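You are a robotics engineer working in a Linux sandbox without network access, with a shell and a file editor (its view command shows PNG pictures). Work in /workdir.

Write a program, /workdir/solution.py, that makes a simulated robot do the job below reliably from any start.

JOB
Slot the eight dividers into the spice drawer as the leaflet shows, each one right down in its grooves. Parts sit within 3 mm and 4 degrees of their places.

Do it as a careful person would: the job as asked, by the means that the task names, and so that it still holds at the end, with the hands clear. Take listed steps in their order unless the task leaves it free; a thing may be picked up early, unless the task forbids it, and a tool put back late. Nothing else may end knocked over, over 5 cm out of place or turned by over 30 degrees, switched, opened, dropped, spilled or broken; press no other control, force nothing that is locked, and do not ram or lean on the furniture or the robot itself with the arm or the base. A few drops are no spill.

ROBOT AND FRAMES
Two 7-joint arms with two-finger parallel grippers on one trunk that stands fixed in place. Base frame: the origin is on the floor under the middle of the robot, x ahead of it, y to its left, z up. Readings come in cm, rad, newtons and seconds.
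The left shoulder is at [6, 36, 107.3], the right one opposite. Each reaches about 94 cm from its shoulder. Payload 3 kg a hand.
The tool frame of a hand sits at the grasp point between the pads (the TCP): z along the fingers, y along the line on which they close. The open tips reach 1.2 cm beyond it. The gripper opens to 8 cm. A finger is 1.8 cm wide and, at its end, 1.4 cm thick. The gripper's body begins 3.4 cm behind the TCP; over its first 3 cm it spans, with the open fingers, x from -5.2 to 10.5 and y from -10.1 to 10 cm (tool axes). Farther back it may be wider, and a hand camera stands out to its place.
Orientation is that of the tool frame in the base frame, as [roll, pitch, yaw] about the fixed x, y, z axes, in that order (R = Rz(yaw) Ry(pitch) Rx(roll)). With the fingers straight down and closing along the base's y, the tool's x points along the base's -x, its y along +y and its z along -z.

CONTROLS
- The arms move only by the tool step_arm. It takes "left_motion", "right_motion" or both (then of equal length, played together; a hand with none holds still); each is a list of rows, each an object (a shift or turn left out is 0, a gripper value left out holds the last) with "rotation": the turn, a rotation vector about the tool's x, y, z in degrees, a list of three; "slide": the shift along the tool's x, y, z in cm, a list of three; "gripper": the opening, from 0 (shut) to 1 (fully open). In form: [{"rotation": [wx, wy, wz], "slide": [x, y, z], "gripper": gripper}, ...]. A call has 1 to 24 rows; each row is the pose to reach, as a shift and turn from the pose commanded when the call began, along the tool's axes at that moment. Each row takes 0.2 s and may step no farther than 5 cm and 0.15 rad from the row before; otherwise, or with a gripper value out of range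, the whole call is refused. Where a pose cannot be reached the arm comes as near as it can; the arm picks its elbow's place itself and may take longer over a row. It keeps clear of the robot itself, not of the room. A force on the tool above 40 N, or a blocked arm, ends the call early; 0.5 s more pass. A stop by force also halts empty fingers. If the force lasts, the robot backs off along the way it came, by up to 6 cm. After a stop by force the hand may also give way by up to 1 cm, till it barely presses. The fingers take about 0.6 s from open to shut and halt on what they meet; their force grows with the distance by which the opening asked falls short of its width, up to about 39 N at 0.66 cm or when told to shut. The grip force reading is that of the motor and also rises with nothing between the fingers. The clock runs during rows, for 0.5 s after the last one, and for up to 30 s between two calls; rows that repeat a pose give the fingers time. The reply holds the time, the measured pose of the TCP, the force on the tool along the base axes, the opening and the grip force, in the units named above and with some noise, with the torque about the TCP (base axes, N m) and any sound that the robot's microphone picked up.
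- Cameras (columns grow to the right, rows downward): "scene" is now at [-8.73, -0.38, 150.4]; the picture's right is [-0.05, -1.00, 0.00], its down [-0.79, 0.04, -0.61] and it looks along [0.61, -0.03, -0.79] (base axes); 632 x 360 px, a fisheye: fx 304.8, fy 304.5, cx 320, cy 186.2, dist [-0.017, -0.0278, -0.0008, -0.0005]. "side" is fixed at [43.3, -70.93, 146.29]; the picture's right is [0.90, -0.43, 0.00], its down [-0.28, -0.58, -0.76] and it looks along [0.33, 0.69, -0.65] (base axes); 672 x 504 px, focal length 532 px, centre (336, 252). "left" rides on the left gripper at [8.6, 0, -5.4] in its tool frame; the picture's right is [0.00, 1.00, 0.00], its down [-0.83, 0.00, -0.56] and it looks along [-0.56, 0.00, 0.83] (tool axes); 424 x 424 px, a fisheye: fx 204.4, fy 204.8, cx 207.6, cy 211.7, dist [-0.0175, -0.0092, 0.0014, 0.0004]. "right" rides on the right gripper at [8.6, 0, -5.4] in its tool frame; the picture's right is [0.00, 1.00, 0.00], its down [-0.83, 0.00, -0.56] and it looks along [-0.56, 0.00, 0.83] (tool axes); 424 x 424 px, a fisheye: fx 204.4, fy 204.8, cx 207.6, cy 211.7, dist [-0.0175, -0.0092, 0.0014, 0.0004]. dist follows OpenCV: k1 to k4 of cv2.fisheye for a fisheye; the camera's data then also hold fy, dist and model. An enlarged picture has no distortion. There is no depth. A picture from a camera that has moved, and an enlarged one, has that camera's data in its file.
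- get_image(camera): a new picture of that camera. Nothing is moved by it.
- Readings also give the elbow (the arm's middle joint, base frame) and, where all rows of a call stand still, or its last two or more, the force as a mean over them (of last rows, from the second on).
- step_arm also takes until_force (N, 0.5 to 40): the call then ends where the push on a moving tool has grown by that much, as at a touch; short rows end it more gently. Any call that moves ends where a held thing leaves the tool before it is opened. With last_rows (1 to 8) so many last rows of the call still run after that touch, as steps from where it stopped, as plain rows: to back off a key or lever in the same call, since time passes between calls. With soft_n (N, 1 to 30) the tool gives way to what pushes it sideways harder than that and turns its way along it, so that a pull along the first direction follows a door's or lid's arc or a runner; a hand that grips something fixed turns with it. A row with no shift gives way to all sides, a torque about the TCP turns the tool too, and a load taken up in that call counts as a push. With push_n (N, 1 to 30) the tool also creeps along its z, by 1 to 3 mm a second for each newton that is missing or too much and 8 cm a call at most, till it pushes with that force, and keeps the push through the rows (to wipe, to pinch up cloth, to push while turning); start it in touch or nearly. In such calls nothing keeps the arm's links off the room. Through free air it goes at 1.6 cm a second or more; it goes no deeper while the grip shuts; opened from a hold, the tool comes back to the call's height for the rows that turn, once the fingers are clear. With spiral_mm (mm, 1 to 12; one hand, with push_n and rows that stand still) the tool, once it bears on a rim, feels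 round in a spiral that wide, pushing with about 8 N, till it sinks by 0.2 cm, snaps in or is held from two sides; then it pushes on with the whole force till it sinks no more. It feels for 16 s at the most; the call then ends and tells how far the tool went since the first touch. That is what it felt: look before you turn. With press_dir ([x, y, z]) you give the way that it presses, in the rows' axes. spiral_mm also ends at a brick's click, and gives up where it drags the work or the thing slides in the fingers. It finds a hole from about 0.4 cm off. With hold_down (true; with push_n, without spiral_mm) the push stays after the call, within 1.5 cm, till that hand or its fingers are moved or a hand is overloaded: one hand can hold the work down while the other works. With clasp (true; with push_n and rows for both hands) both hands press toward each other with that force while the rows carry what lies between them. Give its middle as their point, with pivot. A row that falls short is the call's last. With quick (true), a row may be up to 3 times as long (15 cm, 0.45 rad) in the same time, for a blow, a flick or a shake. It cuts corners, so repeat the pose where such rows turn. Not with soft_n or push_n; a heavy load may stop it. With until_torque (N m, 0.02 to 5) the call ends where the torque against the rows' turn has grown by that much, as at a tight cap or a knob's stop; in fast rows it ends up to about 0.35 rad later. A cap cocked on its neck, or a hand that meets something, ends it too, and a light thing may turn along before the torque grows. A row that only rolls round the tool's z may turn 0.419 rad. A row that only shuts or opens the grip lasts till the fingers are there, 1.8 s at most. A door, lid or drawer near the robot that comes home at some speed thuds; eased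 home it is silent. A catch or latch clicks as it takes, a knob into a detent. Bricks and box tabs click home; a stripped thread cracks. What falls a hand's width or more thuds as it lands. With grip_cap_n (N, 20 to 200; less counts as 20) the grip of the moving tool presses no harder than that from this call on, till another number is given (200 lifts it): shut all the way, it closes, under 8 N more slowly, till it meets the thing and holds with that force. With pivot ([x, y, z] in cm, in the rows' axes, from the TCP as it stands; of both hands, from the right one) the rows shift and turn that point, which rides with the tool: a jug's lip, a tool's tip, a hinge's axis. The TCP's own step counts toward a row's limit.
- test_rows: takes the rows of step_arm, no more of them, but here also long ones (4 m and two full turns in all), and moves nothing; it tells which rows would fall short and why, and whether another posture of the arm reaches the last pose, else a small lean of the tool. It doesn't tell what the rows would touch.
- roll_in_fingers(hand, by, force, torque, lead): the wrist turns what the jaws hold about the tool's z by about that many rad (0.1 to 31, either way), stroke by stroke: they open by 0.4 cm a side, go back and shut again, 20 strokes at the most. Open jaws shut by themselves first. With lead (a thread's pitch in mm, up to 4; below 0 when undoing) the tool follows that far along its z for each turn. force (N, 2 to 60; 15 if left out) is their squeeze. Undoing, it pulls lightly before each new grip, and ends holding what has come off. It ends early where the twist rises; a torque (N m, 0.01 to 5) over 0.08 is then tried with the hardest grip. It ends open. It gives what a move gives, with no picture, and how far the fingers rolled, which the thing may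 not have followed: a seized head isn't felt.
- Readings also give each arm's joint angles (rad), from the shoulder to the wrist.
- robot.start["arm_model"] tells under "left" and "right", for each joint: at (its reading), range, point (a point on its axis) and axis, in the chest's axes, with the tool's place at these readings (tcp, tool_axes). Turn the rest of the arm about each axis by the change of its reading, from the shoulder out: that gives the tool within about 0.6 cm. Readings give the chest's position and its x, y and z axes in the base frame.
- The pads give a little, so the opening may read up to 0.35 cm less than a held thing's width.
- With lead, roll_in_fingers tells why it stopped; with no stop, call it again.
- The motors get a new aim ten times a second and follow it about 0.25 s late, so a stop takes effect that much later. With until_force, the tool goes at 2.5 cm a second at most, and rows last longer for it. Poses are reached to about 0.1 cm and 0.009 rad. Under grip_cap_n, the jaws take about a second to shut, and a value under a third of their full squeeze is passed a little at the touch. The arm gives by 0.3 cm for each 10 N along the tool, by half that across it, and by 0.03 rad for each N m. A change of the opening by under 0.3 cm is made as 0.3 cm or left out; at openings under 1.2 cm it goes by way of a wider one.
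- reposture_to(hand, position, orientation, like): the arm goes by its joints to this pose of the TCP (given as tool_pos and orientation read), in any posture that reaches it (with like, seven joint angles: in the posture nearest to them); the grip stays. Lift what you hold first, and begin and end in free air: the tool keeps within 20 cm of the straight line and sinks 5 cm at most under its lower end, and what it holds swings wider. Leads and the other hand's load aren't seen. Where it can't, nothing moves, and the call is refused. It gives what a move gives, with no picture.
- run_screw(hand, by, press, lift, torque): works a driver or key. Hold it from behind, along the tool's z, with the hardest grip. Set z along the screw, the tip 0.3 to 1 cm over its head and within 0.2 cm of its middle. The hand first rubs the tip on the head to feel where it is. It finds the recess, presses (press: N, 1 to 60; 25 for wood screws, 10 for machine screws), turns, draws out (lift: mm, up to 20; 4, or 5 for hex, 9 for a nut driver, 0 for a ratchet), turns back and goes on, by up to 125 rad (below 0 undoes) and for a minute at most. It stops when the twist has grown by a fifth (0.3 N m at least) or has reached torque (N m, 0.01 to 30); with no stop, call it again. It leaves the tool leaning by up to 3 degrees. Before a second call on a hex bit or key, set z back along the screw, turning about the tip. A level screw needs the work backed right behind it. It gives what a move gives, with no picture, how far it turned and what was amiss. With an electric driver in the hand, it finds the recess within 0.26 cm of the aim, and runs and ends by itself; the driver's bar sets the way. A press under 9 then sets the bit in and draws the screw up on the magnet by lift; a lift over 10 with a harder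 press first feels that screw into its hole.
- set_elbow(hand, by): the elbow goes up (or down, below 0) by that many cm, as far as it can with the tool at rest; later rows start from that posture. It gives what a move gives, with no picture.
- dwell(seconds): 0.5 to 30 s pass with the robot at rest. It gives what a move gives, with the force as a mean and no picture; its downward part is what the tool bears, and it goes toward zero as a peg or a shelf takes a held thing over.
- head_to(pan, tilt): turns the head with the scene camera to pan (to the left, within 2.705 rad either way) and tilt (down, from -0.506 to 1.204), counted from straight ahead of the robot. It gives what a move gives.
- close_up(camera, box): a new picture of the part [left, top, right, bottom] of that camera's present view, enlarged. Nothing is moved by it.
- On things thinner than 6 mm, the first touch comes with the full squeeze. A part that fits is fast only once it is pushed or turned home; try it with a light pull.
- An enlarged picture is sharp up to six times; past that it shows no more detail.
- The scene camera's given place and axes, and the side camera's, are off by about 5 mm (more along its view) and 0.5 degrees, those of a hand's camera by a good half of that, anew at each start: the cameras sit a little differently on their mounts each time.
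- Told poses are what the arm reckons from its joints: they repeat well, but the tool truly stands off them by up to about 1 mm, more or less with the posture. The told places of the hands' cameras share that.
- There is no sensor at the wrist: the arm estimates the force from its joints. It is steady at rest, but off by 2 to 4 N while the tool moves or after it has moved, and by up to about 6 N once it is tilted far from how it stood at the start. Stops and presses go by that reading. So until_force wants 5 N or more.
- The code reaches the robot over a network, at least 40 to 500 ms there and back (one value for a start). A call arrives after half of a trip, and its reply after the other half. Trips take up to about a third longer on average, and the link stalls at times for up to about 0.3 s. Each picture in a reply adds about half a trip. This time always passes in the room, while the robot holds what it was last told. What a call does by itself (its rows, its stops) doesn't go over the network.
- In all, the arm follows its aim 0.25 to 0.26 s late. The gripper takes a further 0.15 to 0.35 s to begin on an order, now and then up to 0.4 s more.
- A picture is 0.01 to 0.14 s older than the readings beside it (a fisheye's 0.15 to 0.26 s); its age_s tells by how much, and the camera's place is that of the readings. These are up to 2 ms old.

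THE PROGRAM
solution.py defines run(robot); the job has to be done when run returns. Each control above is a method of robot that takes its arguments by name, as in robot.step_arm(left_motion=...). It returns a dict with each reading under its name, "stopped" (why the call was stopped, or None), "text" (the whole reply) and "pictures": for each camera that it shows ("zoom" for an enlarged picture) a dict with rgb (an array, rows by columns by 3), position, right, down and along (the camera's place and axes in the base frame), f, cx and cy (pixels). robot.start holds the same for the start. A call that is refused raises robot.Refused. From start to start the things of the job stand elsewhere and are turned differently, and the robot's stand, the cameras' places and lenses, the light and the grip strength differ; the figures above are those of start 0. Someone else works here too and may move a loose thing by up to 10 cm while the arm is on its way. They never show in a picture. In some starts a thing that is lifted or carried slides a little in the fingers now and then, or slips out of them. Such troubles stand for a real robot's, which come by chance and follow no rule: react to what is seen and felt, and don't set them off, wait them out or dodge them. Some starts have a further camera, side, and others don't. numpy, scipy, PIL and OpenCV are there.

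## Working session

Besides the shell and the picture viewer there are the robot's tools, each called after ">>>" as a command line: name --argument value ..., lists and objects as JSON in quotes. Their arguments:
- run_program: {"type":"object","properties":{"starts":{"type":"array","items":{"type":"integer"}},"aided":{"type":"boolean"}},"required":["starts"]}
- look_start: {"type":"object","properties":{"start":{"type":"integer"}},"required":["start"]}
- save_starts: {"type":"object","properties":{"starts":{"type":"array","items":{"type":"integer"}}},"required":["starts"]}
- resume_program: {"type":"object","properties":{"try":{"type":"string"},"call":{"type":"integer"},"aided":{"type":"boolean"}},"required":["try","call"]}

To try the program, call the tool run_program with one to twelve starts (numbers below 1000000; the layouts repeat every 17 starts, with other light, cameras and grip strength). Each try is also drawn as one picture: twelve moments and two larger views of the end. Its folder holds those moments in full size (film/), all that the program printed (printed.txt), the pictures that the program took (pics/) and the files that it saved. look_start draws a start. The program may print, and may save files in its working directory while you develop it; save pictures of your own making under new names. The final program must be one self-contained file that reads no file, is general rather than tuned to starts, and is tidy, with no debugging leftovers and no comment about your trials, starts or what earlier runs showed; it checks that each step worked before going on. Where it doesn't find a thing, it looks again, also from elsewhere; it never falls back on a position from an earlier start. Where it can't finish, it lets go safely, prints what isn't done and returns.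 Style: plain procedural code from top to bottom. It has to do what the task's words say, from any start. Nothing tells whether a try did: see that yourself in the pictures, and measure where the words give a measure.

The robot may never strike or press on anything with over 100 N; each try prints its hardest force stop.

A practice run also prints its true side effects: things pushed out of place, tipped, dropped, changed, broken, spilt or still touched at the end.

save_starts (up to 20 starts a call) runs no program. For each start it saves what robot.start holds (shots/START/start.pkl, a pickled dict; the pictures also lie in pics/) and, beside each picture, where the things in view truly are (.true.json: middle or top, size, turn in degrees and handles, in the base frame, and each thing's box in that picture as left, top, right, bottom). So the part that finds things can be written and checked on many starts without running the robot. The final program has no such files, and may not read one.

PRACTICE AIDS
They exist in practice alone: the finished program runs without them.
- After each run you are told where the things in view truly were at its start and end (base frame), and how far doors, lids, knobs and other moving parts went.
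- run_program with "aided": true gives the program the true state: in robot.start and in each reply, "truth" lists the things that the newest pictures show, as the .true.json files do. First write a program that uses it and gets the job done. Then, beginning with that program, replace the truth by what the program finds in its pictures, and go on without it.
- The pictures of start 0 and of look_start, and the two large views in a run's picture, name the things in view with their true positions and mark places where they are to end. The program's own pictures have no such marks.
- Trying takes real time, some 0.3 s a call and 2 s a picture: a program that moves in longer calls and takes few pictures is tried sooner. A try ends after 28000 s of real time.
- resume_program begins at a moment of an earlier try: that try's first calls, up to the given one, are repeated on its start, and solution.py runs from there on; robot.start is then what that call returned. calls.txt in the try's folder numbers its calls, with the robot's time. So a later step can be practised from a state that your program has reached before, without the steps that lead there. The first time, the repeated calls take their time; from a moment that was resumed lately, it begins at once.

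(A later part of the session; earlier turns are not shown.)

```bash
cd /workdir; cat src/40_robot.py src/50_plan.py
```

```text
# ---------------------------------------------------------------- the robot

class Trouble(Exception):
    """A step did not go as planned."""


def pose_in(reading, hand):
    roll, pitch, yaw = np.degrees(reading[hand + "_orientation"])
    return frame(*reading[hand + "_tool_pos"], yaw, pitch, roll)


def tool(job, hand):
    return pose_in(job["now"], hand)


def opening(job, hand):
    return job["now"][hand + "_gripper_width"]


def twist(job, hand, poses):
    """The tool's heading in degrees, and how far that lies from the middle of the range of the last joint."""
    out = poses[..., :2, 3] - job["shoulder"][hand][:2]
    middle = np.degrees(np.arctan2(out[..., 1], out[..., 0])) - 45 * SIDE[hand]
    off = wrapped(np.degrees(np.arctan2(-poses[..., 0, 1], poses[..., 1, 1])) - middle)
    return middle + off, off


def margin(job, hand, poses):
    """How much nearer than its utmost reach the arm has these tool poses, in cm."""
    back = poses[..., :3, 3] - 20.7 * poses[..., :3, 2] - job["shoulder"][hand]
    along = (back * poses[..., :3, 2]).sum(-1)
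    spare = 71.9 - np.hypot(along, np.sqrt((back ** 2).sum(-1) - along ** 2) - 8.8)
    return np.minimum(spare, (156 - abs(twist(job, hand, poses)[1])) / 3)


def rows_to(job, hand, goal, pace):
    """Rows along the straight way to a pose, eased at both ends and turning the way that the wrist allows."""
    start = tool(job, hand)
    turn = twist(job, hand, goal)[0] - twist(job, hand, start)[0]
    rest = step_between(start, frame(yaw=-turn) @ goal)[3:]
    shift = goal[:3, 3] - start[:3, 3]
    count = int(np.ceil(1.5 * max(norm(shift) / pace, (abs(np.radians(turn)) + norm(rest)) / 0.14, 0.1)))
    rows = []
    for t in np.arange(1, min(count, 22) + 1) / count:
        t = t * t * (3 - 2 * t)
        pose = frame(yaw=t * turn) @ start @ nudge(np.append([0, 0, 0], t * rest))
        pose[:3, 3] = start[:3, 3] + t * shift
        step = step_between(start, pose)
        rows.append({"slide": step[:3].tolist(), "rotation": np.degrees(step[3:]).tolist()})
    return rows, count <= 22


def move(job, hand, goal, pace=4.8, grip=None, rest=0, **limits):
    """Takes the tool to a pose, at most so many cm a row; tells whether it went all the way without a stop."""
    for _ in range(5):
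        rows, last = rows_to(job, hand, goal, pace)
        rows += rows[-1:] * (rest * last)
        if grip is not None:
            rows[0] = dict(rows[0], gripper=grip)
        job["now"] = job["robot"].step_arm(**{hand + "_motion": rows}, **limits)
        log('  move', hand, say(goal @ DOWN), 'err', np.round(step_between(goal, tool(job, hand)) * [1, 1, 1, 100, 100, 100], 2), job['now'][hand + '_force'], job['now'][hand + '_moment'], opening(job, hand), job['now'][hand + '_finger_force'], job['now']['stopped'], job['now']['text'][-200:] if 'thud' in job['now']['text'] or 'sound' in job['now']['text'] else '')  # DBG
        if job["now"]["stopped"] or last:
            break
    return not job["now"]["stopped"]


def go(job, hand, goal, **how):
    """A move through free air, which must arrive."""
    free = move(job, hand, goal, **how)
    off = step_between(goal, tool(job, hand))
    if not free or norm(off[:3]) > 1 or norm(off[3:]) > 0.05:
        raise Trouble(f"the {hand} hand did not get where it was sent")


def settle(job, hand, goal):
    """Corrects the tool's pose until its readings agree closely with the goal."""
    for _ in range(3):
        off = step_between(goal, tool(job, hand))
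        if norm(off[:2]) < 0.05 and abs(off[2]) < 0.12 and abs(off[3:]).max() < 0.0045:
            break
        go(job, hand, goal)


def press_down(job, hand, goal):
    """Lowers the tool toward a pose until something bears it; past a mere brush it goes on in a short, slow step."""
    free = job["now"][hand + "_force"][2]
    for _ in range(4):
        if move(job, hand, goal, pace=0.5, until_force=7, rest=2):
            break
        above = tool(job, hand)[2, 3] - goal[2, 3]
        go(job, hand, raised(tool(job, hand), -np.clip(above, 0, 0.3)), pace=0.1, rest=2)
        if above < 0.5 or job["now"][hand + "_force"][2] - free > 6:
            break


def set_grip(job, hand, width):
    job["now"] = job["robot"].step_arm(**{hand + "_motion": [{"gripper": width / 8}]})
    log('  grip', hand, opening(job, hand), job['now'][hand + '_finger_force'], job['now'][hand + '_force'], job['now']['stopped'])  # DBG


def free_hands(job):
    return [hand for hand in SIDE if not job["held"] or job["held"]["hand"] != hand]


def other(hand):
    return "left" if hand == "right" else "right"


def lift_clear(job, hand):
    """Takes a hand straight up until it, and a divider in it, pass over everything."""
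    lowest = tool(job, hand)[2, 3] - 4.1
    if hand not in free_hands(job):
        lowest = min(lowest, corners_of(job["held"]["part"], tool(job, hand) @ inv(job["held"]["grip"]))[:, 2].min())
    if lowest < TABLE + 9:
        move(job, hand, raised(tool(job, hand), TABLE + 9.8 - lowest), pace=2.5)


def let_go(job, hand):
    """Opens the fingers a little and draws them straight back."""
    set_grip(job, hand, min(opening(job, hand) + 1.2, 8))
    move(job, hand, tool(job, hand) @ frame(z=-5), pace=2.5)


def park(job, hand):
    """Takes a hand up and aside, out of the head's sight line and of the other arm's way."""
    aside = frame(52, 46 * SIDE[hand], 108) @ DOWN
    if norm(tool(job, hand)[:3, 3] - aside[:3, 3]) > 2:
        lift_clear(job, hand)
        move(job, hand, aside)


def use(job, hand):
    """Clears the other arm out of this one's way."""
    park(job, other(hand))


def picture(job, camera, within=None, points=None):
    """A new picture: the camera's whole view, or the part of an earlier one round these points, enlarged."""
    if within is None:
        reply = job["robot"].get_image(camera=camera)
        pic = dict(reply["pictures"][camera])
        pic['truth'] = reply.get('truth')  # DBG
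    else:
        pixels, size = project(within, points), np.array(within["rgb"].shape[1::-1])
        half = np.clip(np.ptp(pixels, axis=0) / 2, size[0] / 12, size / 2)
        middle = np.clip((pixels.min(0) + pixels.max(0)) / 2, half, size - half)
        box = np.append(middle - half, middle + half).astype(int).tolist()
        pic = dict(job["robot"].close_up(camera=camera, box=box)["pictures"]["zoom"])
    pic["rgb"], pic["eye"] = np.asarray(pic["rgb"], np.float32), np.eye(4)
    pic["eye"][:3] = np.column_stack([pic[name] for name in ("right", "down", "along", "position")])
    pic["hands"] = [make_hand(tool(job, hand), opening(job, hand)) for hand in SIDE]
    if camera in SIDE:
        pic["tool"] = tool(job, camera)
        pic["eye"] = pic["tool"] @ job["mount"][camera] @ inv(pic["tool"]) @ pic["eye"]
    keep(pic)  # DBG
    return pic


# ---------------------------------------------------------------- planning

def seat(drawer_pose, slot):
    """The pose of the divider that stands right down in this place of the leaflet."""
    _, x, y, heading = slot
    return drawer_pose @ frame(x, y, TOP, heading)


def seats(drawer_pose, slot):
    """The ways round in which a divider fits its place."""
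    return [seat(drawer_pose, slot) @ frame(yaw=turn) for turn in ((0,) if slot[0] == "short" else (0, 180))]


def grips(kind):
    """Tool poses on a divider's top edge that leave the fingers room in the drawer, and how awkward each is."""
    poses, costs = [], []
    for (back, cost), heading, lean in itertools.product(HOLDS[kind], (0, 180), (0, 7, -7, 14, -14)):
        pose = frame(yaw=heading) @ frame(-back, 0, -BITE, pitch=-lean) @ DOWN
        if min(abs(pose[0, 3] - SLOTS[kind])) > 1.5:
            poses.append(pose)
            costs.append(cost + abs(lean) / 7)
    return np.array(poses), np.array(costs)


def ease_of(job, hand, poses):
    """How well the arm reaches these poses and the places right above them."""
    spare = np.minimum(margin(job, hand, poses), margin(job, hand, raised(poses, 10)))
    return np.where(spare < 0.7, spare - 100, np.minimum(spare, 2.5) * 2 + np.minimum(spare, 5) / 2)


def best_ways(job, part, slot, drawer_poses):
    """For each pose of the drawer: the ease of the best way to take a divider to its place, and all the ways."""
    held = job["held"] if job["held"] and job["held"]["part"] is part else None
    poses, costs = (held["grip"][None], 0) if held else grips(part["kind"])
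    ways, ease = [], []
    for hand in [held["hand"]] if held else SIDE:
        taking = np.inf if held else ease_of(job, hand, part["pose"] @ poses)
        for goal in seats(np.eye(4), slot):
            ease.append(np.minimum(taking, ease_of(job, hand, drawer_poses[:, None] @ (goal @ poses))) - costs)
            ways += [(hand, grip, goal) for grip in poses]
    ease = np.hstack(ease)
    return ease.max(1), [ways[i] for i in ease.argmax(1)]


def gap(item, poses, others):
    """The least distance, seen from above, between a thing at each of these poses and the other things."""
    own = poses[:, None, :2, :3] @ corners_of(item, np.eye(4))[..., None]
    own = own[..., 0] + poses[:, None, :2, 3]
    least = np.full(len(poses), np.inf)
    for other in others:
        axes = np.concatenate([poses[:, :2, :2], np.broadcast_to(other["pose"][:2, :2], (len(poses), 2, 2))], axis=2)
        mine, theirs = own @ axes, corners_of(other)[:, :2] @ axes
        apart = np.maximum(mine.min(1) - theirs.max(1), theirs.min(1) - mine.max(1))
        least = np.minimum(least, apart.max(1))
    return least


def standing(job):
    """All that is known to stand on the table beside the drawer."""
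    return [item for group in job["stands"] for item in group]


def eases(job, slots, drawer_poses):
    """For each of these places and each pose of the drawer: how easily a divider of its kind is put in."""
    parts = standing(job) + ([job["held"]["part"]] if job["held"] else [])
    return np.array([np.max([best_ways(job, part, slot, drawer_poses)[0] for part in parts
                             if part["kind"] == slot[0]], axis=0) for slot in slots])


def worst_ease(job, slots, drawer_poses):
    return eases(job, slots, drawer_poses).min(0)


def drawer_spot(job, slots):
    """The pose to which the drawer can be slid and at which these places are easiest to reach, and that ease."""
    drawer = job["drawer"][0]
    start = levelled(drawer["pose"])
    shifts = np.array(list(itertools.product(np.arange(-24, 1, 1.5), range(-10, 11, 2), range(-30, 31, 5))))
    clear, rear = min(gap(drawer, start[None], standing(job))[0], 1.2) - 0.01, corners_of(drawer, start)[:, 0].max()
    for share in (1, 0.25, 0.5, 0.75, 1):
        poses = np.array([frame(x, y) @ start @ frame(yaw=turn) for x, y, turn in share * shifts])
        ahead = poses[:, 0] @ np.column_stack([corners_of(drawer, np.eye(4)), np.ones(8)]).T
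        rests = poses[:, 0] @ np.array([[x, y, 0, 1] for x in (-12, 12) for y in (-10, 10)]).T
        fine = (gap(drawer, poses, standing(job)) >= clear) & (ahead.max(1) <= rear + 0.01)
        fine &= (rests.min(1) >= job["edge"]) | ~shifts.any(1)
        shifts, poses = shifts[fine], poses[fine]
    ease = eases(job, slots, poses)
    best = np.argmax(ease.min(0) + ease.mean(0) - abs(shifts) @ [0.03, 0.06, 0.06])
    log('spot', shifts[best], np.round(ease[:, best], 1), len(shifts), 'now', eases(job, slots, start[None])[:, 0].round(1))  # DBG
    return poses[best], ease[:, best].min()


def wall_grip(job, goal):
    """The hand and its pose on a wall of the drawer that reach well and slide it to a pose with the least twisting."""
    across = (-14.2, -8.4, -2.8, 2.8, 8.4, 14.2)
    walls = [(x, -12.6, 0, 2.8) for x in across] + [(x, 11.8, 0, 1.2) for x in across]
    walls += [(x, y, 90, 1.2) for x in (-17.2, 17.2) for y in (-7.6, 0, 7.6)]
    ends, options = np.array([levelled(job["drawer"][0]["pose"]), goal]), []
    right, back, turning = unit(step_between(*ends)[[0, 1, 5]] * [1, 1, 13])
    for hand, (x, y, heading, width), turn, lean in itertools.product(free_hands(job), walls, (0, 180), (0, 8, -8)):
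        grip = frame(x, y, RIM - 0.1, heading + turn) @ frame(pitch=-lean) @ DOWN
        fingers = thing("fingers", [board(0, (-1, 1), (-width / 2 - 3, width / 2 + 3), (0, 1), HAND)])
        if gap(fingers, ends @ grip, standing(job)).min() > 0.3 and np.ptp(twist(job, hand, ends @ grip)[0]) < 120:
            twisting, leading = abs(13 * turning - x * back + (y + 2) * right), x * right + (y + 2) * back
            ease = ease_of(job, hand, ends @ grip).min() - abs(lean) / 4 - 0.5 * twisting + 0.1 * leading
            options.append((ease, hand, grip, width))
    ease, hand, grip, width = max(options, key=lambda option: option[0], default=(-100, None, None, None))
    if ease < -50:
        raise Trouble("the drawer is out of reach")
    return hand, grip, width


def flat_grips(kind):
    """Tool poses that take a divider across its height from either face, and how awkward each is."""
    poses, costs = [], []
    for x, end, face, heading, lean, deep in itertools.product(FLAT_HOLDS[kind], (-1, 1), (-90, 90), (0, 180),
                                                               (0, 12, -12), (0.48, 1.1)):
        poses.append(frame(end * x, 0, -HEIGHT / 2, roll=face) @ frame(0, 0, 1.5 - deep, heading, lean) @ DOWN)
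        costs.append(3 + x / 6 + abs(lean) / 6 - deep)
    return np.array(poses), np.array(costs)


def has_room(job, poses, width):
    """Whether the hand, opened for this width, comes down to each of these poses clear of the known things."""
    gape = width / 2 + 0.8
    blocks = [((-0.9, 0.9), (gape - 0.7, gape + 1.4), 1.2), ((-1.2, 1.2), (gape + 1.4, gape + 2.6), -1),
              ((-2.6, 2.6), (0, 10.1), -3.2), ((-6.5, 10.5), (0, 2), -4.4)]
    points = np.array([[x, side * y, z - back, 1] for xs, ys, z in blocks for side in (-1, 1) for back in (0, 2)
                       for x in np.arange(xs[0], xs[1] + 0.3, 0.6) for y in np.arange(ys[0], ys[1] + 0.3, 0.6)])
    points = (poses @ points.T).transpose(0, 2, 1)
    grid = plan_grid(*(poses[:, :2, 3].mean(0) + np.array([[-30], [30]])).T, TABLE, 0.2)
    ground = cv2.dilate(heights(job["drawer"] + standing(job), grid), np.ones((3, 3)))
    return (poses[:, 2, 2] < -0.64) & ((points[..., 2] - read_off(ground, grid, points)).min(1) > -0.12)


def pick_up_way(job, part, slot):
    """The hand and grip for a loose divider, and the grip by which the other hand takes it over, if it lies flat."""
    (upright, upright_costs), (flat, flat_costs) = grips(part["kind"]), flat_grips(part["kind"])
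    goals, options = np.array(seats(job["drawer"][0]["pose"], slot)), []
    placing = {hand: ease_of(job, hand, goals[:, None] @ upright).max(0).clip(-10) - upright_costs for hand in SIDE}
    palms = [poses[:, 0] @ np.array([[0, 0, -3.4, 1], [0, 0, -10, 1]]).T for poses in (flat, upright)]
    between = abs(palms[0][:, None, :, None] - palms[1][None, :, None, :]).min((2, 3))
    room = has_room(job, part["pose"] @ upright, THICK), has_room(job, part["pose"] @ flat, HEIGHT)
    for hand in SIDE:
        ease = ease_of(job, hand, part["pose"] @ upright) + placing[hand]
        options += [(ease[i], hand, upright[i], None) for i in np.flatnonzero(room[0])]
        ease = placing[other(hand)] + np.where(between > 6, np.minimum(between, 10) - 10, -100)
        ease += (ease_of(job, hand, part["pose"] @ flat) - flat_costs)[:, None]
        options += [(ease[i].max(), hand, flat[i], upright[ease[i].argmax()]) for i in np.flatnonzero(room[1])]
    ease, hand, grip, then = max(options, key=lambda option: option[0], default=(-100, None, None, None))
    log('pick_up_way', round(ease, 1), hand, room[0].sum(), room[1].sum(), None if grip is None else say(grip), None if then is None else say(then))  # DBG
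    if ease < -50:
        raise Trouble(f"the fallen {part['kind']} divider lies where the fingers cannot take it")
    return hand, grip, then


def meeting(job):
    """The pose of the held divider over the drawer at which both hands, leaning toward each other, reach it best."""
    hand, grip, then = (job["held"][name] for name in ("hand", "grip", "then"))
    spots = list(itertools.product((6, 9, 12), (-30, -15, 0, 15, 30), (0, 180), (-45, 45)))
    poses = np.array([frame(job["edge"] + x, 0, TABLE + 20, yaw + turn, roll=roll) for x, yaw, turn, roll in spots])
    ease = np.array([x / 3 - abs(yaw) / 10 for x, yaw, _, _ in spots])
    for name, tools in ((hand, poses @ grip), (other(hand), poses @ then)):
        ease += np.where((tools[:, 1, 2] * SIDE[name] < 0) & (tools[:, 2, 2] < 0), ease_of(job, name, tools), -1000)
    return poses[ease.argmax()]
```

```bash
cd /workdir; cat src/60_job.py
```

```text
# ---------------------------------------------------------------- finding the things

def begin(robot):
    """All that the program keeps track of. A group is a piece of furniture and the dividers that stand in it."""
    start, stands = robot.start, []
    for kinds, half, blocks in ((("long", "short") * 2, 11.3, (-8.4, -2.2, 2.2, 8.4)), (("cross",) * 4, 11, (-7, 7))):
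        parts = [dict(make_divider(kind), pose=frame(x, 0, BASE + HEIGHT, -90)) for kind, x in zip(kinds, LANES)]
        stands.append([dict(make_stand(half, blocks), pose=np.eye(4))] + parts)
    chest = np.array(start["chest position"]), np.array(start["chest axes"])
    return {"robot": robot, "now": start, "drawer": [dict(make_drawer(), pose=np.eye(4))], "stands": stands,
            "held": None, "loose": None, "mount": {hand: np.eye(4) for hand in SIDE},
            "shoulder": {hand: chest[0] + start["arm_model"][hand]["point"][0] @ chest[1] for hand in SIDE}}


def everything(job):
    return job["drawer"] + standing(job) + ([job["held"]["part"]] if job["held"] else [])


def group_of(job, part):
    return next(group for group in [job["drawer"]] + job["stands"] if any(item is part for item in group))


def over(job, hand, point, height, heading=0):
    """The upright tool pose at this height over the table that is as near to a point as the arm likes."""
    out = point[:2] - job["shoulder"][hand][:2]
    return frame(*(job["shoulder"][hand][:2] + unit(out) * min(norm(out), 73)), TABLE + height, heading) @ DOWN


def find(job, group, spots, within):
    """Searches for a group round these spots: with the head's camera and, if that fails, with a hand's from above."""
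    others = [item for rest in [job["drawer"]] + job["stands"] if rest is not group for item in rest]
    for hand in SIDE:
        park(job, hand)
    job["robot"].head_to(pan=0, tilt=0.62)
    job["now"] = job["robot"].dwell(seconds=0.5)
    table = np.array([[x, y, TABLE + 3] for x in (50, 108) for y in (-66, 66)])
    pic = picture(job, "scene", picture(job, "scene"), table)
    share = search(pic, group, others, spots, within)
    log('find', group[0]['kind'], say(group[0]['pose']), round(share, 2))  # DBG
    note('find', pics=[pic], scene=everything(job), group=group)  # DBG
    for spot in spots:
        if share < 0.5:
            hand = max(free_hands(job), key=lambda name: SIDE[name] * spot[1])
            use(job, hand)
            go(job, hand, over(job, hand, np.array(spot), 30), rest=2)
            share = search(picture(job, hand), group, others, [spot], within)
            log('find by hand', group[0]['kind'], say(group[0]['pose']), round(share, 2))  # DBG
    if share < 0.5:
        raise Trouble(f"the {group[0]['kind']} was not found")


def locate(job, pics, group, play=ON_TABLE):
    """Measures where a group is from a hand's pictures; if it is not about where it was, it is searched for anew."""
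    before = levelled(group[0]["pose"])
    tried = [(fit(pics, group, everything(job), play, before), group[0]["pose"])]
    if tried[0][0] < 0.65:
        move_together(group, before)
        sweep(pics, group, everything(job), (4, 4, 0, 0, 0, 0.1), 0.3)
        sweep(pics, group, everything(job), (1, 1, 0, 0, 0, 0.04), 0.1)
        tried.append((fit(pics, group, everything(job), play, reaches=(6, 4, 3, 2, 2)), group[0]["pose"]))
    share, pose = max(tried, key=lambda trial: trial[0])
    move_together(group, pose)
    log('locate', group[0]['kind'], say(group[0]['pose']), round(share, 2), np.round(step_between(before, group[0]['pose']) * [1, 1, 1, 100, 100, 100], 2))  # DBG
    note('locate', pics=pics, scene=everything(job), group=group)  # DBG
    if share < (0.4 if apart(group[0], before) < 1.5 else 0.6):
        move_together(group, before)
        find(job, group, [before[:2, 3]], 14)
        raise Trouble(f"the {group[0]['kind']} was not where it had been")


def look_over(job, hand, group):
    """Measures a group from above."""
    use(job, hand)
    go(job, hand, over(job, hand, group[0]["pose"][:3, 3], 20), rest=2)
    pic = picture(job, hand)
    locate(job, [pic], group, ROUGHLY_ON_TABLE)
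    return pic


def calibrate(job, hand):
    """Measures how the hand's camera sits on its mount, from views of the drawer from three sides."""
    drawer, lens = job["drawer"], frame(8.6, 0, -5.4)
    pics = [look_over(job, hand, drawer)]
    for heading in (-55, -110):
        go(job, hand, over(job, hand, drawer[0]["pose"][:3, 3], 15, heading * SIDE[hand]), rest=2)
        pics.append(picture(job, hand))
    anchor, play, told = levelled(drawer[0]["pose"]), np.append(ON_TABLE, CAMERA_PLAY), job["mount"][hand]
    mount = told
    for reach in (9, 6, 4, 3, 2, 2):
        seen = [(pic, find_edges(pic, marks, reach)) for pic, marks in outlines(pics, drawer, everything(job))]
        pose = drawer[0]["pose"]
        lever = np.vstack([np.hstack([leverage(m, pose), -leverage(m, pic["tool"] @ mount @ lens)]) for pic, m in seen])
        strayed = np.append(step_between(anchor, pose), step_between(lens, mount @ lens))
        step = solve(lever, *joined([marks for _, marks in seen]), strayed, play)
        move_together(drawer, pose @ nudge(step[:6]))
        old, mount = mount, mount @ lens @ nudge(step[6:]) @ inv(lens)
        for pic in pics:
            pic["eye"] = pic["tool"] @ mount @ inv(pic["tool"] @ old) @ pic["eye"]
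    log('calibrate', hand, np.round(step_between(lens, mount @ lens) * [1, 1, 1, 100, 100, 100], 2), say(drawer[0]['pose']), [round(float(support([p], drawer, everything(job))), 2) for p in pics])  # DBG
    note('calibrate', pics=pics, scene=everything(job), group=drawer)  # DBG
    if min(support([pic], drawer, everything(job)) for pic in pics) < 0.5:
        raise Trouble(f"the views of the {hand} hand's camera do not agree")
    job["mount"][hand] = mount


def find_table_edge(job, hand):
    """Measures how near the robot the table ends."""
    nearest, y = corners_of(job["drawer"][0])[:, 0].min(), job["drawer"][0]["pose"][1, 3]
    for back in (0, 8):
        go(job, hand, over(job, hand, np.array([nearest + 2 - back, y]), 28), rest=2)
        job["edge"], strength = table_edge(picture(job, hand), nearest + 3)
        log('edge', job['edge'], strength)  # DBG
        if strength > 0.2:
            return
    raise Trouble("the table's edge was not found")


def examine(job, hand, part, grip):
    """Measures how a divider stands in its lane or its grooves, from above and beside the spot where it is held."""
    group = group_of(job, part)
    views = [raised(part["pose"] @ grip, 8) @ frame(y=aside) for aside in (-7, 7)]
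    use(job, hand)
    go(job, hand, max(views, key=lambda view: margin(job, hand, view)), grip=0.35, rest=2)
    pics = [picture(job, hand)]
    locate(job, pics, group)
    if part["kind"] == "short":
        pics.append(picture(job, hand, pics[0], corners_of(part)))
    before = part['pose']  # DBG
    if group is job["drawer"]:
        share = fit(pics, [part], everything(job), IN_GROOVES)
    else:
        guesses = [(part["pose"], [], 0), (part["pose"], [(2, 0.3, 0, 0, 0, 0)], 0.03)]
        share = best_fit(pics, [part], everything(job), IN_LANE, guesses)
        turn_right_way(pics[-1:], part, [np.eye(4), frame(yaw=180)], 1.0)
    log('part', part['kind'], round(share, 2), np.round(step_between(before, part['pose']) * [1, 1, 1, 100, 100, 100], 2))  # DBG
    note('part', pics=pics, scene=everything(job), group=[part], before=before)  # DBG
    if share < 0.55:
        count_as_loose(job, part)
        raise Trouble(f"a {part['kind']} divider is not where it should stand")


def count_as_loose(job, part):
    for group in [job["drawer"]] + job["stands"]:
        group[:] = [item for item in group if item is not part]
    job["held"], job["loose"] = None, part


def look_for(job, part):
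    """Finds a loose divider from three sides round its last pose; returns the pictures."""
    spot = part["pose"][:3, 3]
    hand = max(SIDE, key=lambda name: margin(job, name, frame(*spot) @ DOWN))
    use(job, hand)
    middle, pics = -twist(job, hand, frame(*spot) @ DOWN)[1], []
    for heading in middle + np.array([110, 0, -110]) * SIDE[hand]:
        go(job, hand, over(job, hand, place(frame(*spot, heading), [-5, 0, 0]), 22, heading), grip=0.35, rest=2)
        pics.append(picture(job, hand))
    note('loose', pics=pics, scene=everything(job), group=[part])  # DBG
    share = fit_loose(pics, part, everything(job))
    log('loose', part['kind'], round(share, 2), say(part['pose'] @ frame(z=-2.5)), [(t['centre'], t['yaw'], t.get('tilt')) for t in sorted(pics[1]['truth'] or [], key=lambda t: norm(place(part['pose'], [0, 0, -2.5]) - t['centre']))[:1]])  # DBG
    if share < 0.5:
        raise Trouble(f"the fallen {part['kind']} divider was not found")
    return pics


def look_at_work(job):
    """Measures the drawer, and how the divider sits in the fingers, in the same pictures; tells how far it had slid."""
    hand, part, grip = (job["held"][name] for name in ("hand", "part", "grip"))
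    before = part["pose"] = tool(job, hand) @ inv(grip)
    whole = picture(job, hand)
    near = [place(tool(job, hand), [[low, -2, 0], [high, 2, 0]]) for low, high in ((-3, 4.5), (4, 10))]
    pics = [whole] + [picture(job, hand, whole, points) for points in near]
    locate(job, pics, job["drawer"])
    before = part["pose"] = tool(job, hand) @ inv(grip)
    share = fit_held(pics, part, everything(job))
    log('held', part['kind'], round(share, 2), np.round(step_between(before, part['pose']) * [1, 1, 1, 100, 100, 100], 2), 'in drawer', say(inv(job['drawer'][0]['pose']) @ part['pose']))  # DBG
    note('held', pics=pics, scene=everything(job), group=[part], before=before)  # DBG
    if share < 0.25:
        raise Trouble("the divider in the fingers could not be made out")
    job["held"]["grip"] = inv(part["pose"]) @ tool(job, hand)
    return step_between(before, part["pose"])


# ---------------------------------------------------------------- handling

def slide_drawer(job, goal):
    """Takes the drawer by a wall, slides it over the table toward a pose and measures where it has come to."""
    drawer = job["drawer"]
    hand, grip, width = wall_grip(job, goal)
    use(job, hand)
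    go(job, hand, raised(drawer[0]["pose"] @ grip, 9), grip=(width + 2.4) / 8, rest=2)
    locate(job, [picture(job, hand)], drawer)
    go(job, hand, raised(drawer[0]["pose"] @ grip, 3))
    go(job, hand, drawer[0]["pose"] @ grip, pace=1.5, until_force=8)
    set_grip(job, hand, 0)
    if abs(opening(job, hand) - width) > 0.5:
        raise Trouble("the fingers did not close on the drawer's wall")
    grip = inv(drawer[0]["pose"]) @ tool(job, hand)
    move(job, hand, levelled(goal, drawer[0]["pose"][2, 3]) @ grip, pace=1, until_force=20)
    move_together(drawer, levelled(tool(job, hand) @ inv(grip)))
    set_grip(job, hand, width + 2)
    lift_clear(job, hand)
    look_over(job, hand, drawer)


def take(job, hand, part, grip, then=None):
    """Takes a divider by its top edge or, if the other hand is then to take it over, across its height."""
    width = THICK if then is None else HEIGHT
    go(job, hand, part["pose"] @ grip @ frame(z=-2.8), grip=(width + 1.6) / 8)
    go(job, hand, part["pose"] @ grip, pace=1, until_force=8)
    settle(job, hand, part["pose"] @ grip)
    set_grip(job, hand, 0)
    if abs(opening(job, hand) - width) > 0.3:
        let_go(job, hand)
        raise Trouble("the fingers did not close on the divider")
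    off = step_between(grip, inv(part["pose"]) @ tool(job, hand)) * [1, 0, 1, 0, 1, 0]
    count_as_loose(job, part)
    job["held"], job["loose"] = {"hand": hand, "part": part, "grip": grip @ nudge(off), "then": then}, None


def lift(job):
    """Lifts the held divider clear, and draws it toward the robot, where it has room to turn."""
    hand, grip = job["held"]["hand"], job["held"]["grip"]
    lift_clear(job, hand)
    if opening(job, hand) < THICK / 2:
        raise Trouble("the divider slipped out of the fingers")
    ahead = (tool(job, hand) @ inv(grip))[0, 3] - 72
    if ahead > 0:
        go(job, hand, frame(-ahead) @ tool(job, hand), pace=3.5)


def take_from_stand(job, part, slot):
    """Looks at a divider in its lane and takes it."""
    _, [(hand, grip, _)] = best_ways(job, part, slot, job["drawer"][0]["pose"][None])
    examine(job, hand, part, grip)
    _, [(hand, grip, _)] = best_ways(job, part, slot, job["drawer"][0]["pose"][None])
    use(job, hand)
    go(job, hand, raised(part["pose"] @ grip, 6), rest=2)
    locate(job, [picture(job, hand)], group_of(job, part))
    take(job, hand, part, grip)


def pick_up(job, part, slot, pics):
    """Takes a loose divider that these pictures show, after a closer look."""
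    hand, grip, then = pick_up_way(job, part, slot)
    use(job, hand)
    lift_clear(job, hand)
    above = part["pose"] @ grip @ frame(z=-7)
    go(job, hand, raised(above, max(0, TABLE + 15 - above[2, 3])))
    go(job, hand, above, rest=2)
    before = part['pose']  # DBG
    pics = pics + [picture(job, hand)]
    share = fit(pics, [part], everything(job) + [part], LOOSE)
    log('closer', round(share, 2), np.round(step_between(before, part['pose']) * [1, 1, 1, 100, 100, 100], 2))  # DBG
    take(job, hand, part, grip, then)


def hand_over(job):
    """Passes a divider that is held across its height to the other hand, which takes it by its top edge."""
    giver, part, grip, then = (job["held"][name] for name in ("hand", "part", "grip", "then"))
    taker, part["pose"] = other(giver), meeting(job)
    use(job, giver)
    here, there = tool(job, giver), part["pose"] @ grip
    go(job, giver, frame(*(there - here)[:3, 3]) @ here, pace=3)
    go(job, giver, there, pace=3)
    go(job, taker, part["pose"] @ then @ frame(z=-16), grip=0.5)
    go(job, taker, part["pose"] @ then @ frame(z=-6), rest=2)
    pics = [picture(job, hand) for hand in SIDE]
    before = part["pose"] = tool(job, giver) @ inv(grip)
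    group = [handle(tool(job, giver)), part]
    guesses = [(group[0]["pose"], [], 0), (group[0]["pose"], [(1, 0, 0, 0.2, 0.2, 0)], 0.03)]
    share = best_fit(pics, group, everything(job), LOOSE, guesses)
    log('meeting', round(share, 2), np.round(step_between(before, part['pose']) * [1, 1, 1, 100, 100, 100], 2))  # DBG
    note('meeting', pics=pics, scene=everything(job), group=[part])  # DBG
    take(job, taker, part, then)
    let_go(job, giver)
    go(job, giver, tool(job, giver) @ frame(z=-10))
    park(job, giver)


def insert(job, goal):
    """Carries the held divider over its grooves, lowers it to the drawer's floor and lets go."""
    held, drawer = job["held"], job["drawer"][0]
    hand, along = held["hand"], 0.0

    def aim(height):
        return drawer["pose"] @ goal @ frame(x=along, z=height) @ held["grip"]

    go(job, hand, aim(9), pace=3.5, rest=2)
    look_at_work(job)
    for _ in range(4):
        go(job, hand, aim(6.4), pace=1.5)
        go(job, hand, aim(5.7), pace=1, rest=2)
        look_at_work(job)
        settle(job, hand, aim(5.7))
        press_down(job, hand, aim(3.6))
        slid = look_at_work(job)
        if step_between(tool(job, hand), aim(3.6))[2] < 0.6 and abs(slid[4]) < 0.04:
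            break
        along += 0.3 * np.sign(slid[4]) * (abs(slid[4]) > 0.02)
    else:
        raise Trouble("the divider does not enter its grooves")
    press_down(job, hand, aim(-0.3))
    log('down', say(inv(drawer['pose']) @ tool(job, hand) @ inv(job['held']['grip'])))  # DBG
    if step_between(tool(job, hand), aim(0))[2] > 0.5:
        raise Trouble("the divider stops short of the drawer's floor")
    set_grip(job, hand, 1.8)
    job["held"], held["part"]["pose"] = None, drawer["pose"] @ goal
    job["drawer"].append(held["part"])
    lift_clear(job, hand)


# ---------------------------------------------------------------- the steps of the job

def get_bearings(job):
    """Finds the drawer, the stands and the table's edge, and measures the hands' cameras."""
    attempt(job, find, job["drawer"], [(78, 0)], 22)
    for group in job["stands"]:
        attempt(job, find, group, [(78, -33), (78, 33)], 22)
    for hand in ("right", "left"):
        attempt(job, calibrate, hand)
        attempt(job, look_over, hand, max(job["stands"], key=lambda group: group[0]["pose"][1, 3] * SIDE[hand]))
    attempt(job, find_table_edge, "left")


def bring_near(job, slots):
    """Slides the drawer until the arms reach these places in it about as well as they can."""
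    for _ in range(4):
        goal, best = drawer_spot(job, slots)
        if worst_ease(job, slots, job["drawer"][0]["pose"][None])[0] >= max(min(best - 2, 3), -20):
            return
        slide_drawer(job, goal)
    if worst_ease(job, slots, job["drawer"][0]["pose"][None])[0] < -50:
        raise Trouble("the drawer could not be brought into reach")


def put_in(job, part, slot):
    """Gets a divider into its place, from whatever state an earlier attempt has left, and checks it there."""
    if job["loose"]:
        pics = look_for(job, part)
        if is_seated(job, part, slot):
            job["drawer"].append(part)
            job["loose"] = None
            return
        pick_up(job, part, slot, pics)
    elif not job["held"] and group_of(job, part) is not job["drawer"]:
        if best_ways(job, part, slot, job["drawer"][0]["pose"][None])[0][0] < -50:
            bring_near(job, [slot])
        take_from_stand(job, part, slot)
    if job["held"]:
        lift(job)
        if job["held"]["then"] is not None:
            hand_over(job)
        if best_ways(job, part, slot, job["drawer"][0]["pose"][None])[0][0] < -50:
            bring_near(job, [slot])
    _, [(hand, grip, goal)] = best_ways(job, part, slot, job["drawer"][0]["pose"][None])
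    if job["held"]:
        use(job, hand)
        insert(job, goal)
    examine(job, hand, part, grip)
    if not is_seated(job, part, slot):
        count_as_loose(job, part)
        raise Trouble(f"a {part['kind']} divider is not right down in its grooves")


def is_seated(job, part, slot):
    off = min(apart(part, pose) for pose in seats(job["drawer"][0]["pose"], slot))
    log('seated', round(off, 2))  # DBG
    return off < 0.3


def put_back(job, home):
    """Slides the drawer back to just short of where it stood."""
    goal = frame(-1.5) @ home
    for _ in range(3):
        if apart(job["drawer"][0], home) > 4.5:
            slide_drawer(job, goal)


def set_down(job):
    """Lowers the held divider until it rests on something, and lets go of it."""
    hand, part, grip = (job["held"][name] for name in ("hand", "part", "grip"))
    if tool(job, hand)[2, 3] > TABLE + 20:
        move(job, hand, frame(*job["drawer"][0]["pose"][:2, 3], TABLE + 16, twist(job, hand, tool(job, hand))[0]) @ DOWN)
    move(job, hand, raised(tool(job, hand), TABLE + 2 - tool(job, hand)[2, 3]), pace=1, until_force=6)
    part["pose"] = tool(job, hand) @ inv(grip)
    count_as_loose(job, part)
    let_go(job, hand)


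def recover(job):
    """After a mishap: takes note of a divider that has left the fingers, frees the hands and lifts them clear."""
    held = job["held"]
    if held and opening(job, held["hand"]) < THICK / 2:
        held["part"]["pose"] = tool(job, held["hand"]) @ inv(held["grip"])
        count_as_loose(job, held["part"])
    elif held and abs(opening(job, held["hand"]) - (THICK if held["then"] is None else HEIGHT)) > 0.5:
        set_down(job)
    for hand in free_hands(job):
        if job["now"][hand + "_finger_force"] > 5 or tool(job, hand)[2, 2] > -0.9:
            let_go(job, hand)
    for hand in SIDE:
        lift_clear(job, hand)


def attempt(job, step, *details):
    """Carries out a step; after a mishap it recovers and begins the step again, up to five times."""
    for left in range(5, -1, -1):
        try:
            return step(job, *details)
        except (Trouble, job["robot"].Refused) as trouble:
            log('TROUBLE', trouble)  # DBG
            recover(job)
            if not left:
                raise
            print(f"Trying again: {trouble}.")


def run(robot):
    job, to_do = begin(robot), list(LEAFLET)
    try:
        get_bearings(job)
        home = levelled(job["drawer"][0]["pose"])
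        attempt(job, bring_near, to_do)
        while to_do:
            log('=====', to_do[0], job['now']['time'])  # DBG
            parts = [item for item in standing(job) if item["kind"] == to_do[0][0]]
            part = max(parts, key=lambda item: best_ways(job, item, to_do[0], job["drawer"][0]["pose"][None])[0][0])
            attempt(job, put_in, part, to_do[0])
            to_do.pop(0)
        attempt(job, put_back, home)
        print("All eight dividers are down in their grooves.")
    except (Trouble, robot.Refused) as trouble:
        print(f"Stopped: {trouble}. Not done: {', '.join(slot[0] + ' divider' for slot in to_do) or 'drawer back'}.")
        if job["held"]:
            set_down(job)
    for hand in SIDE:
        park(job, hand)
```

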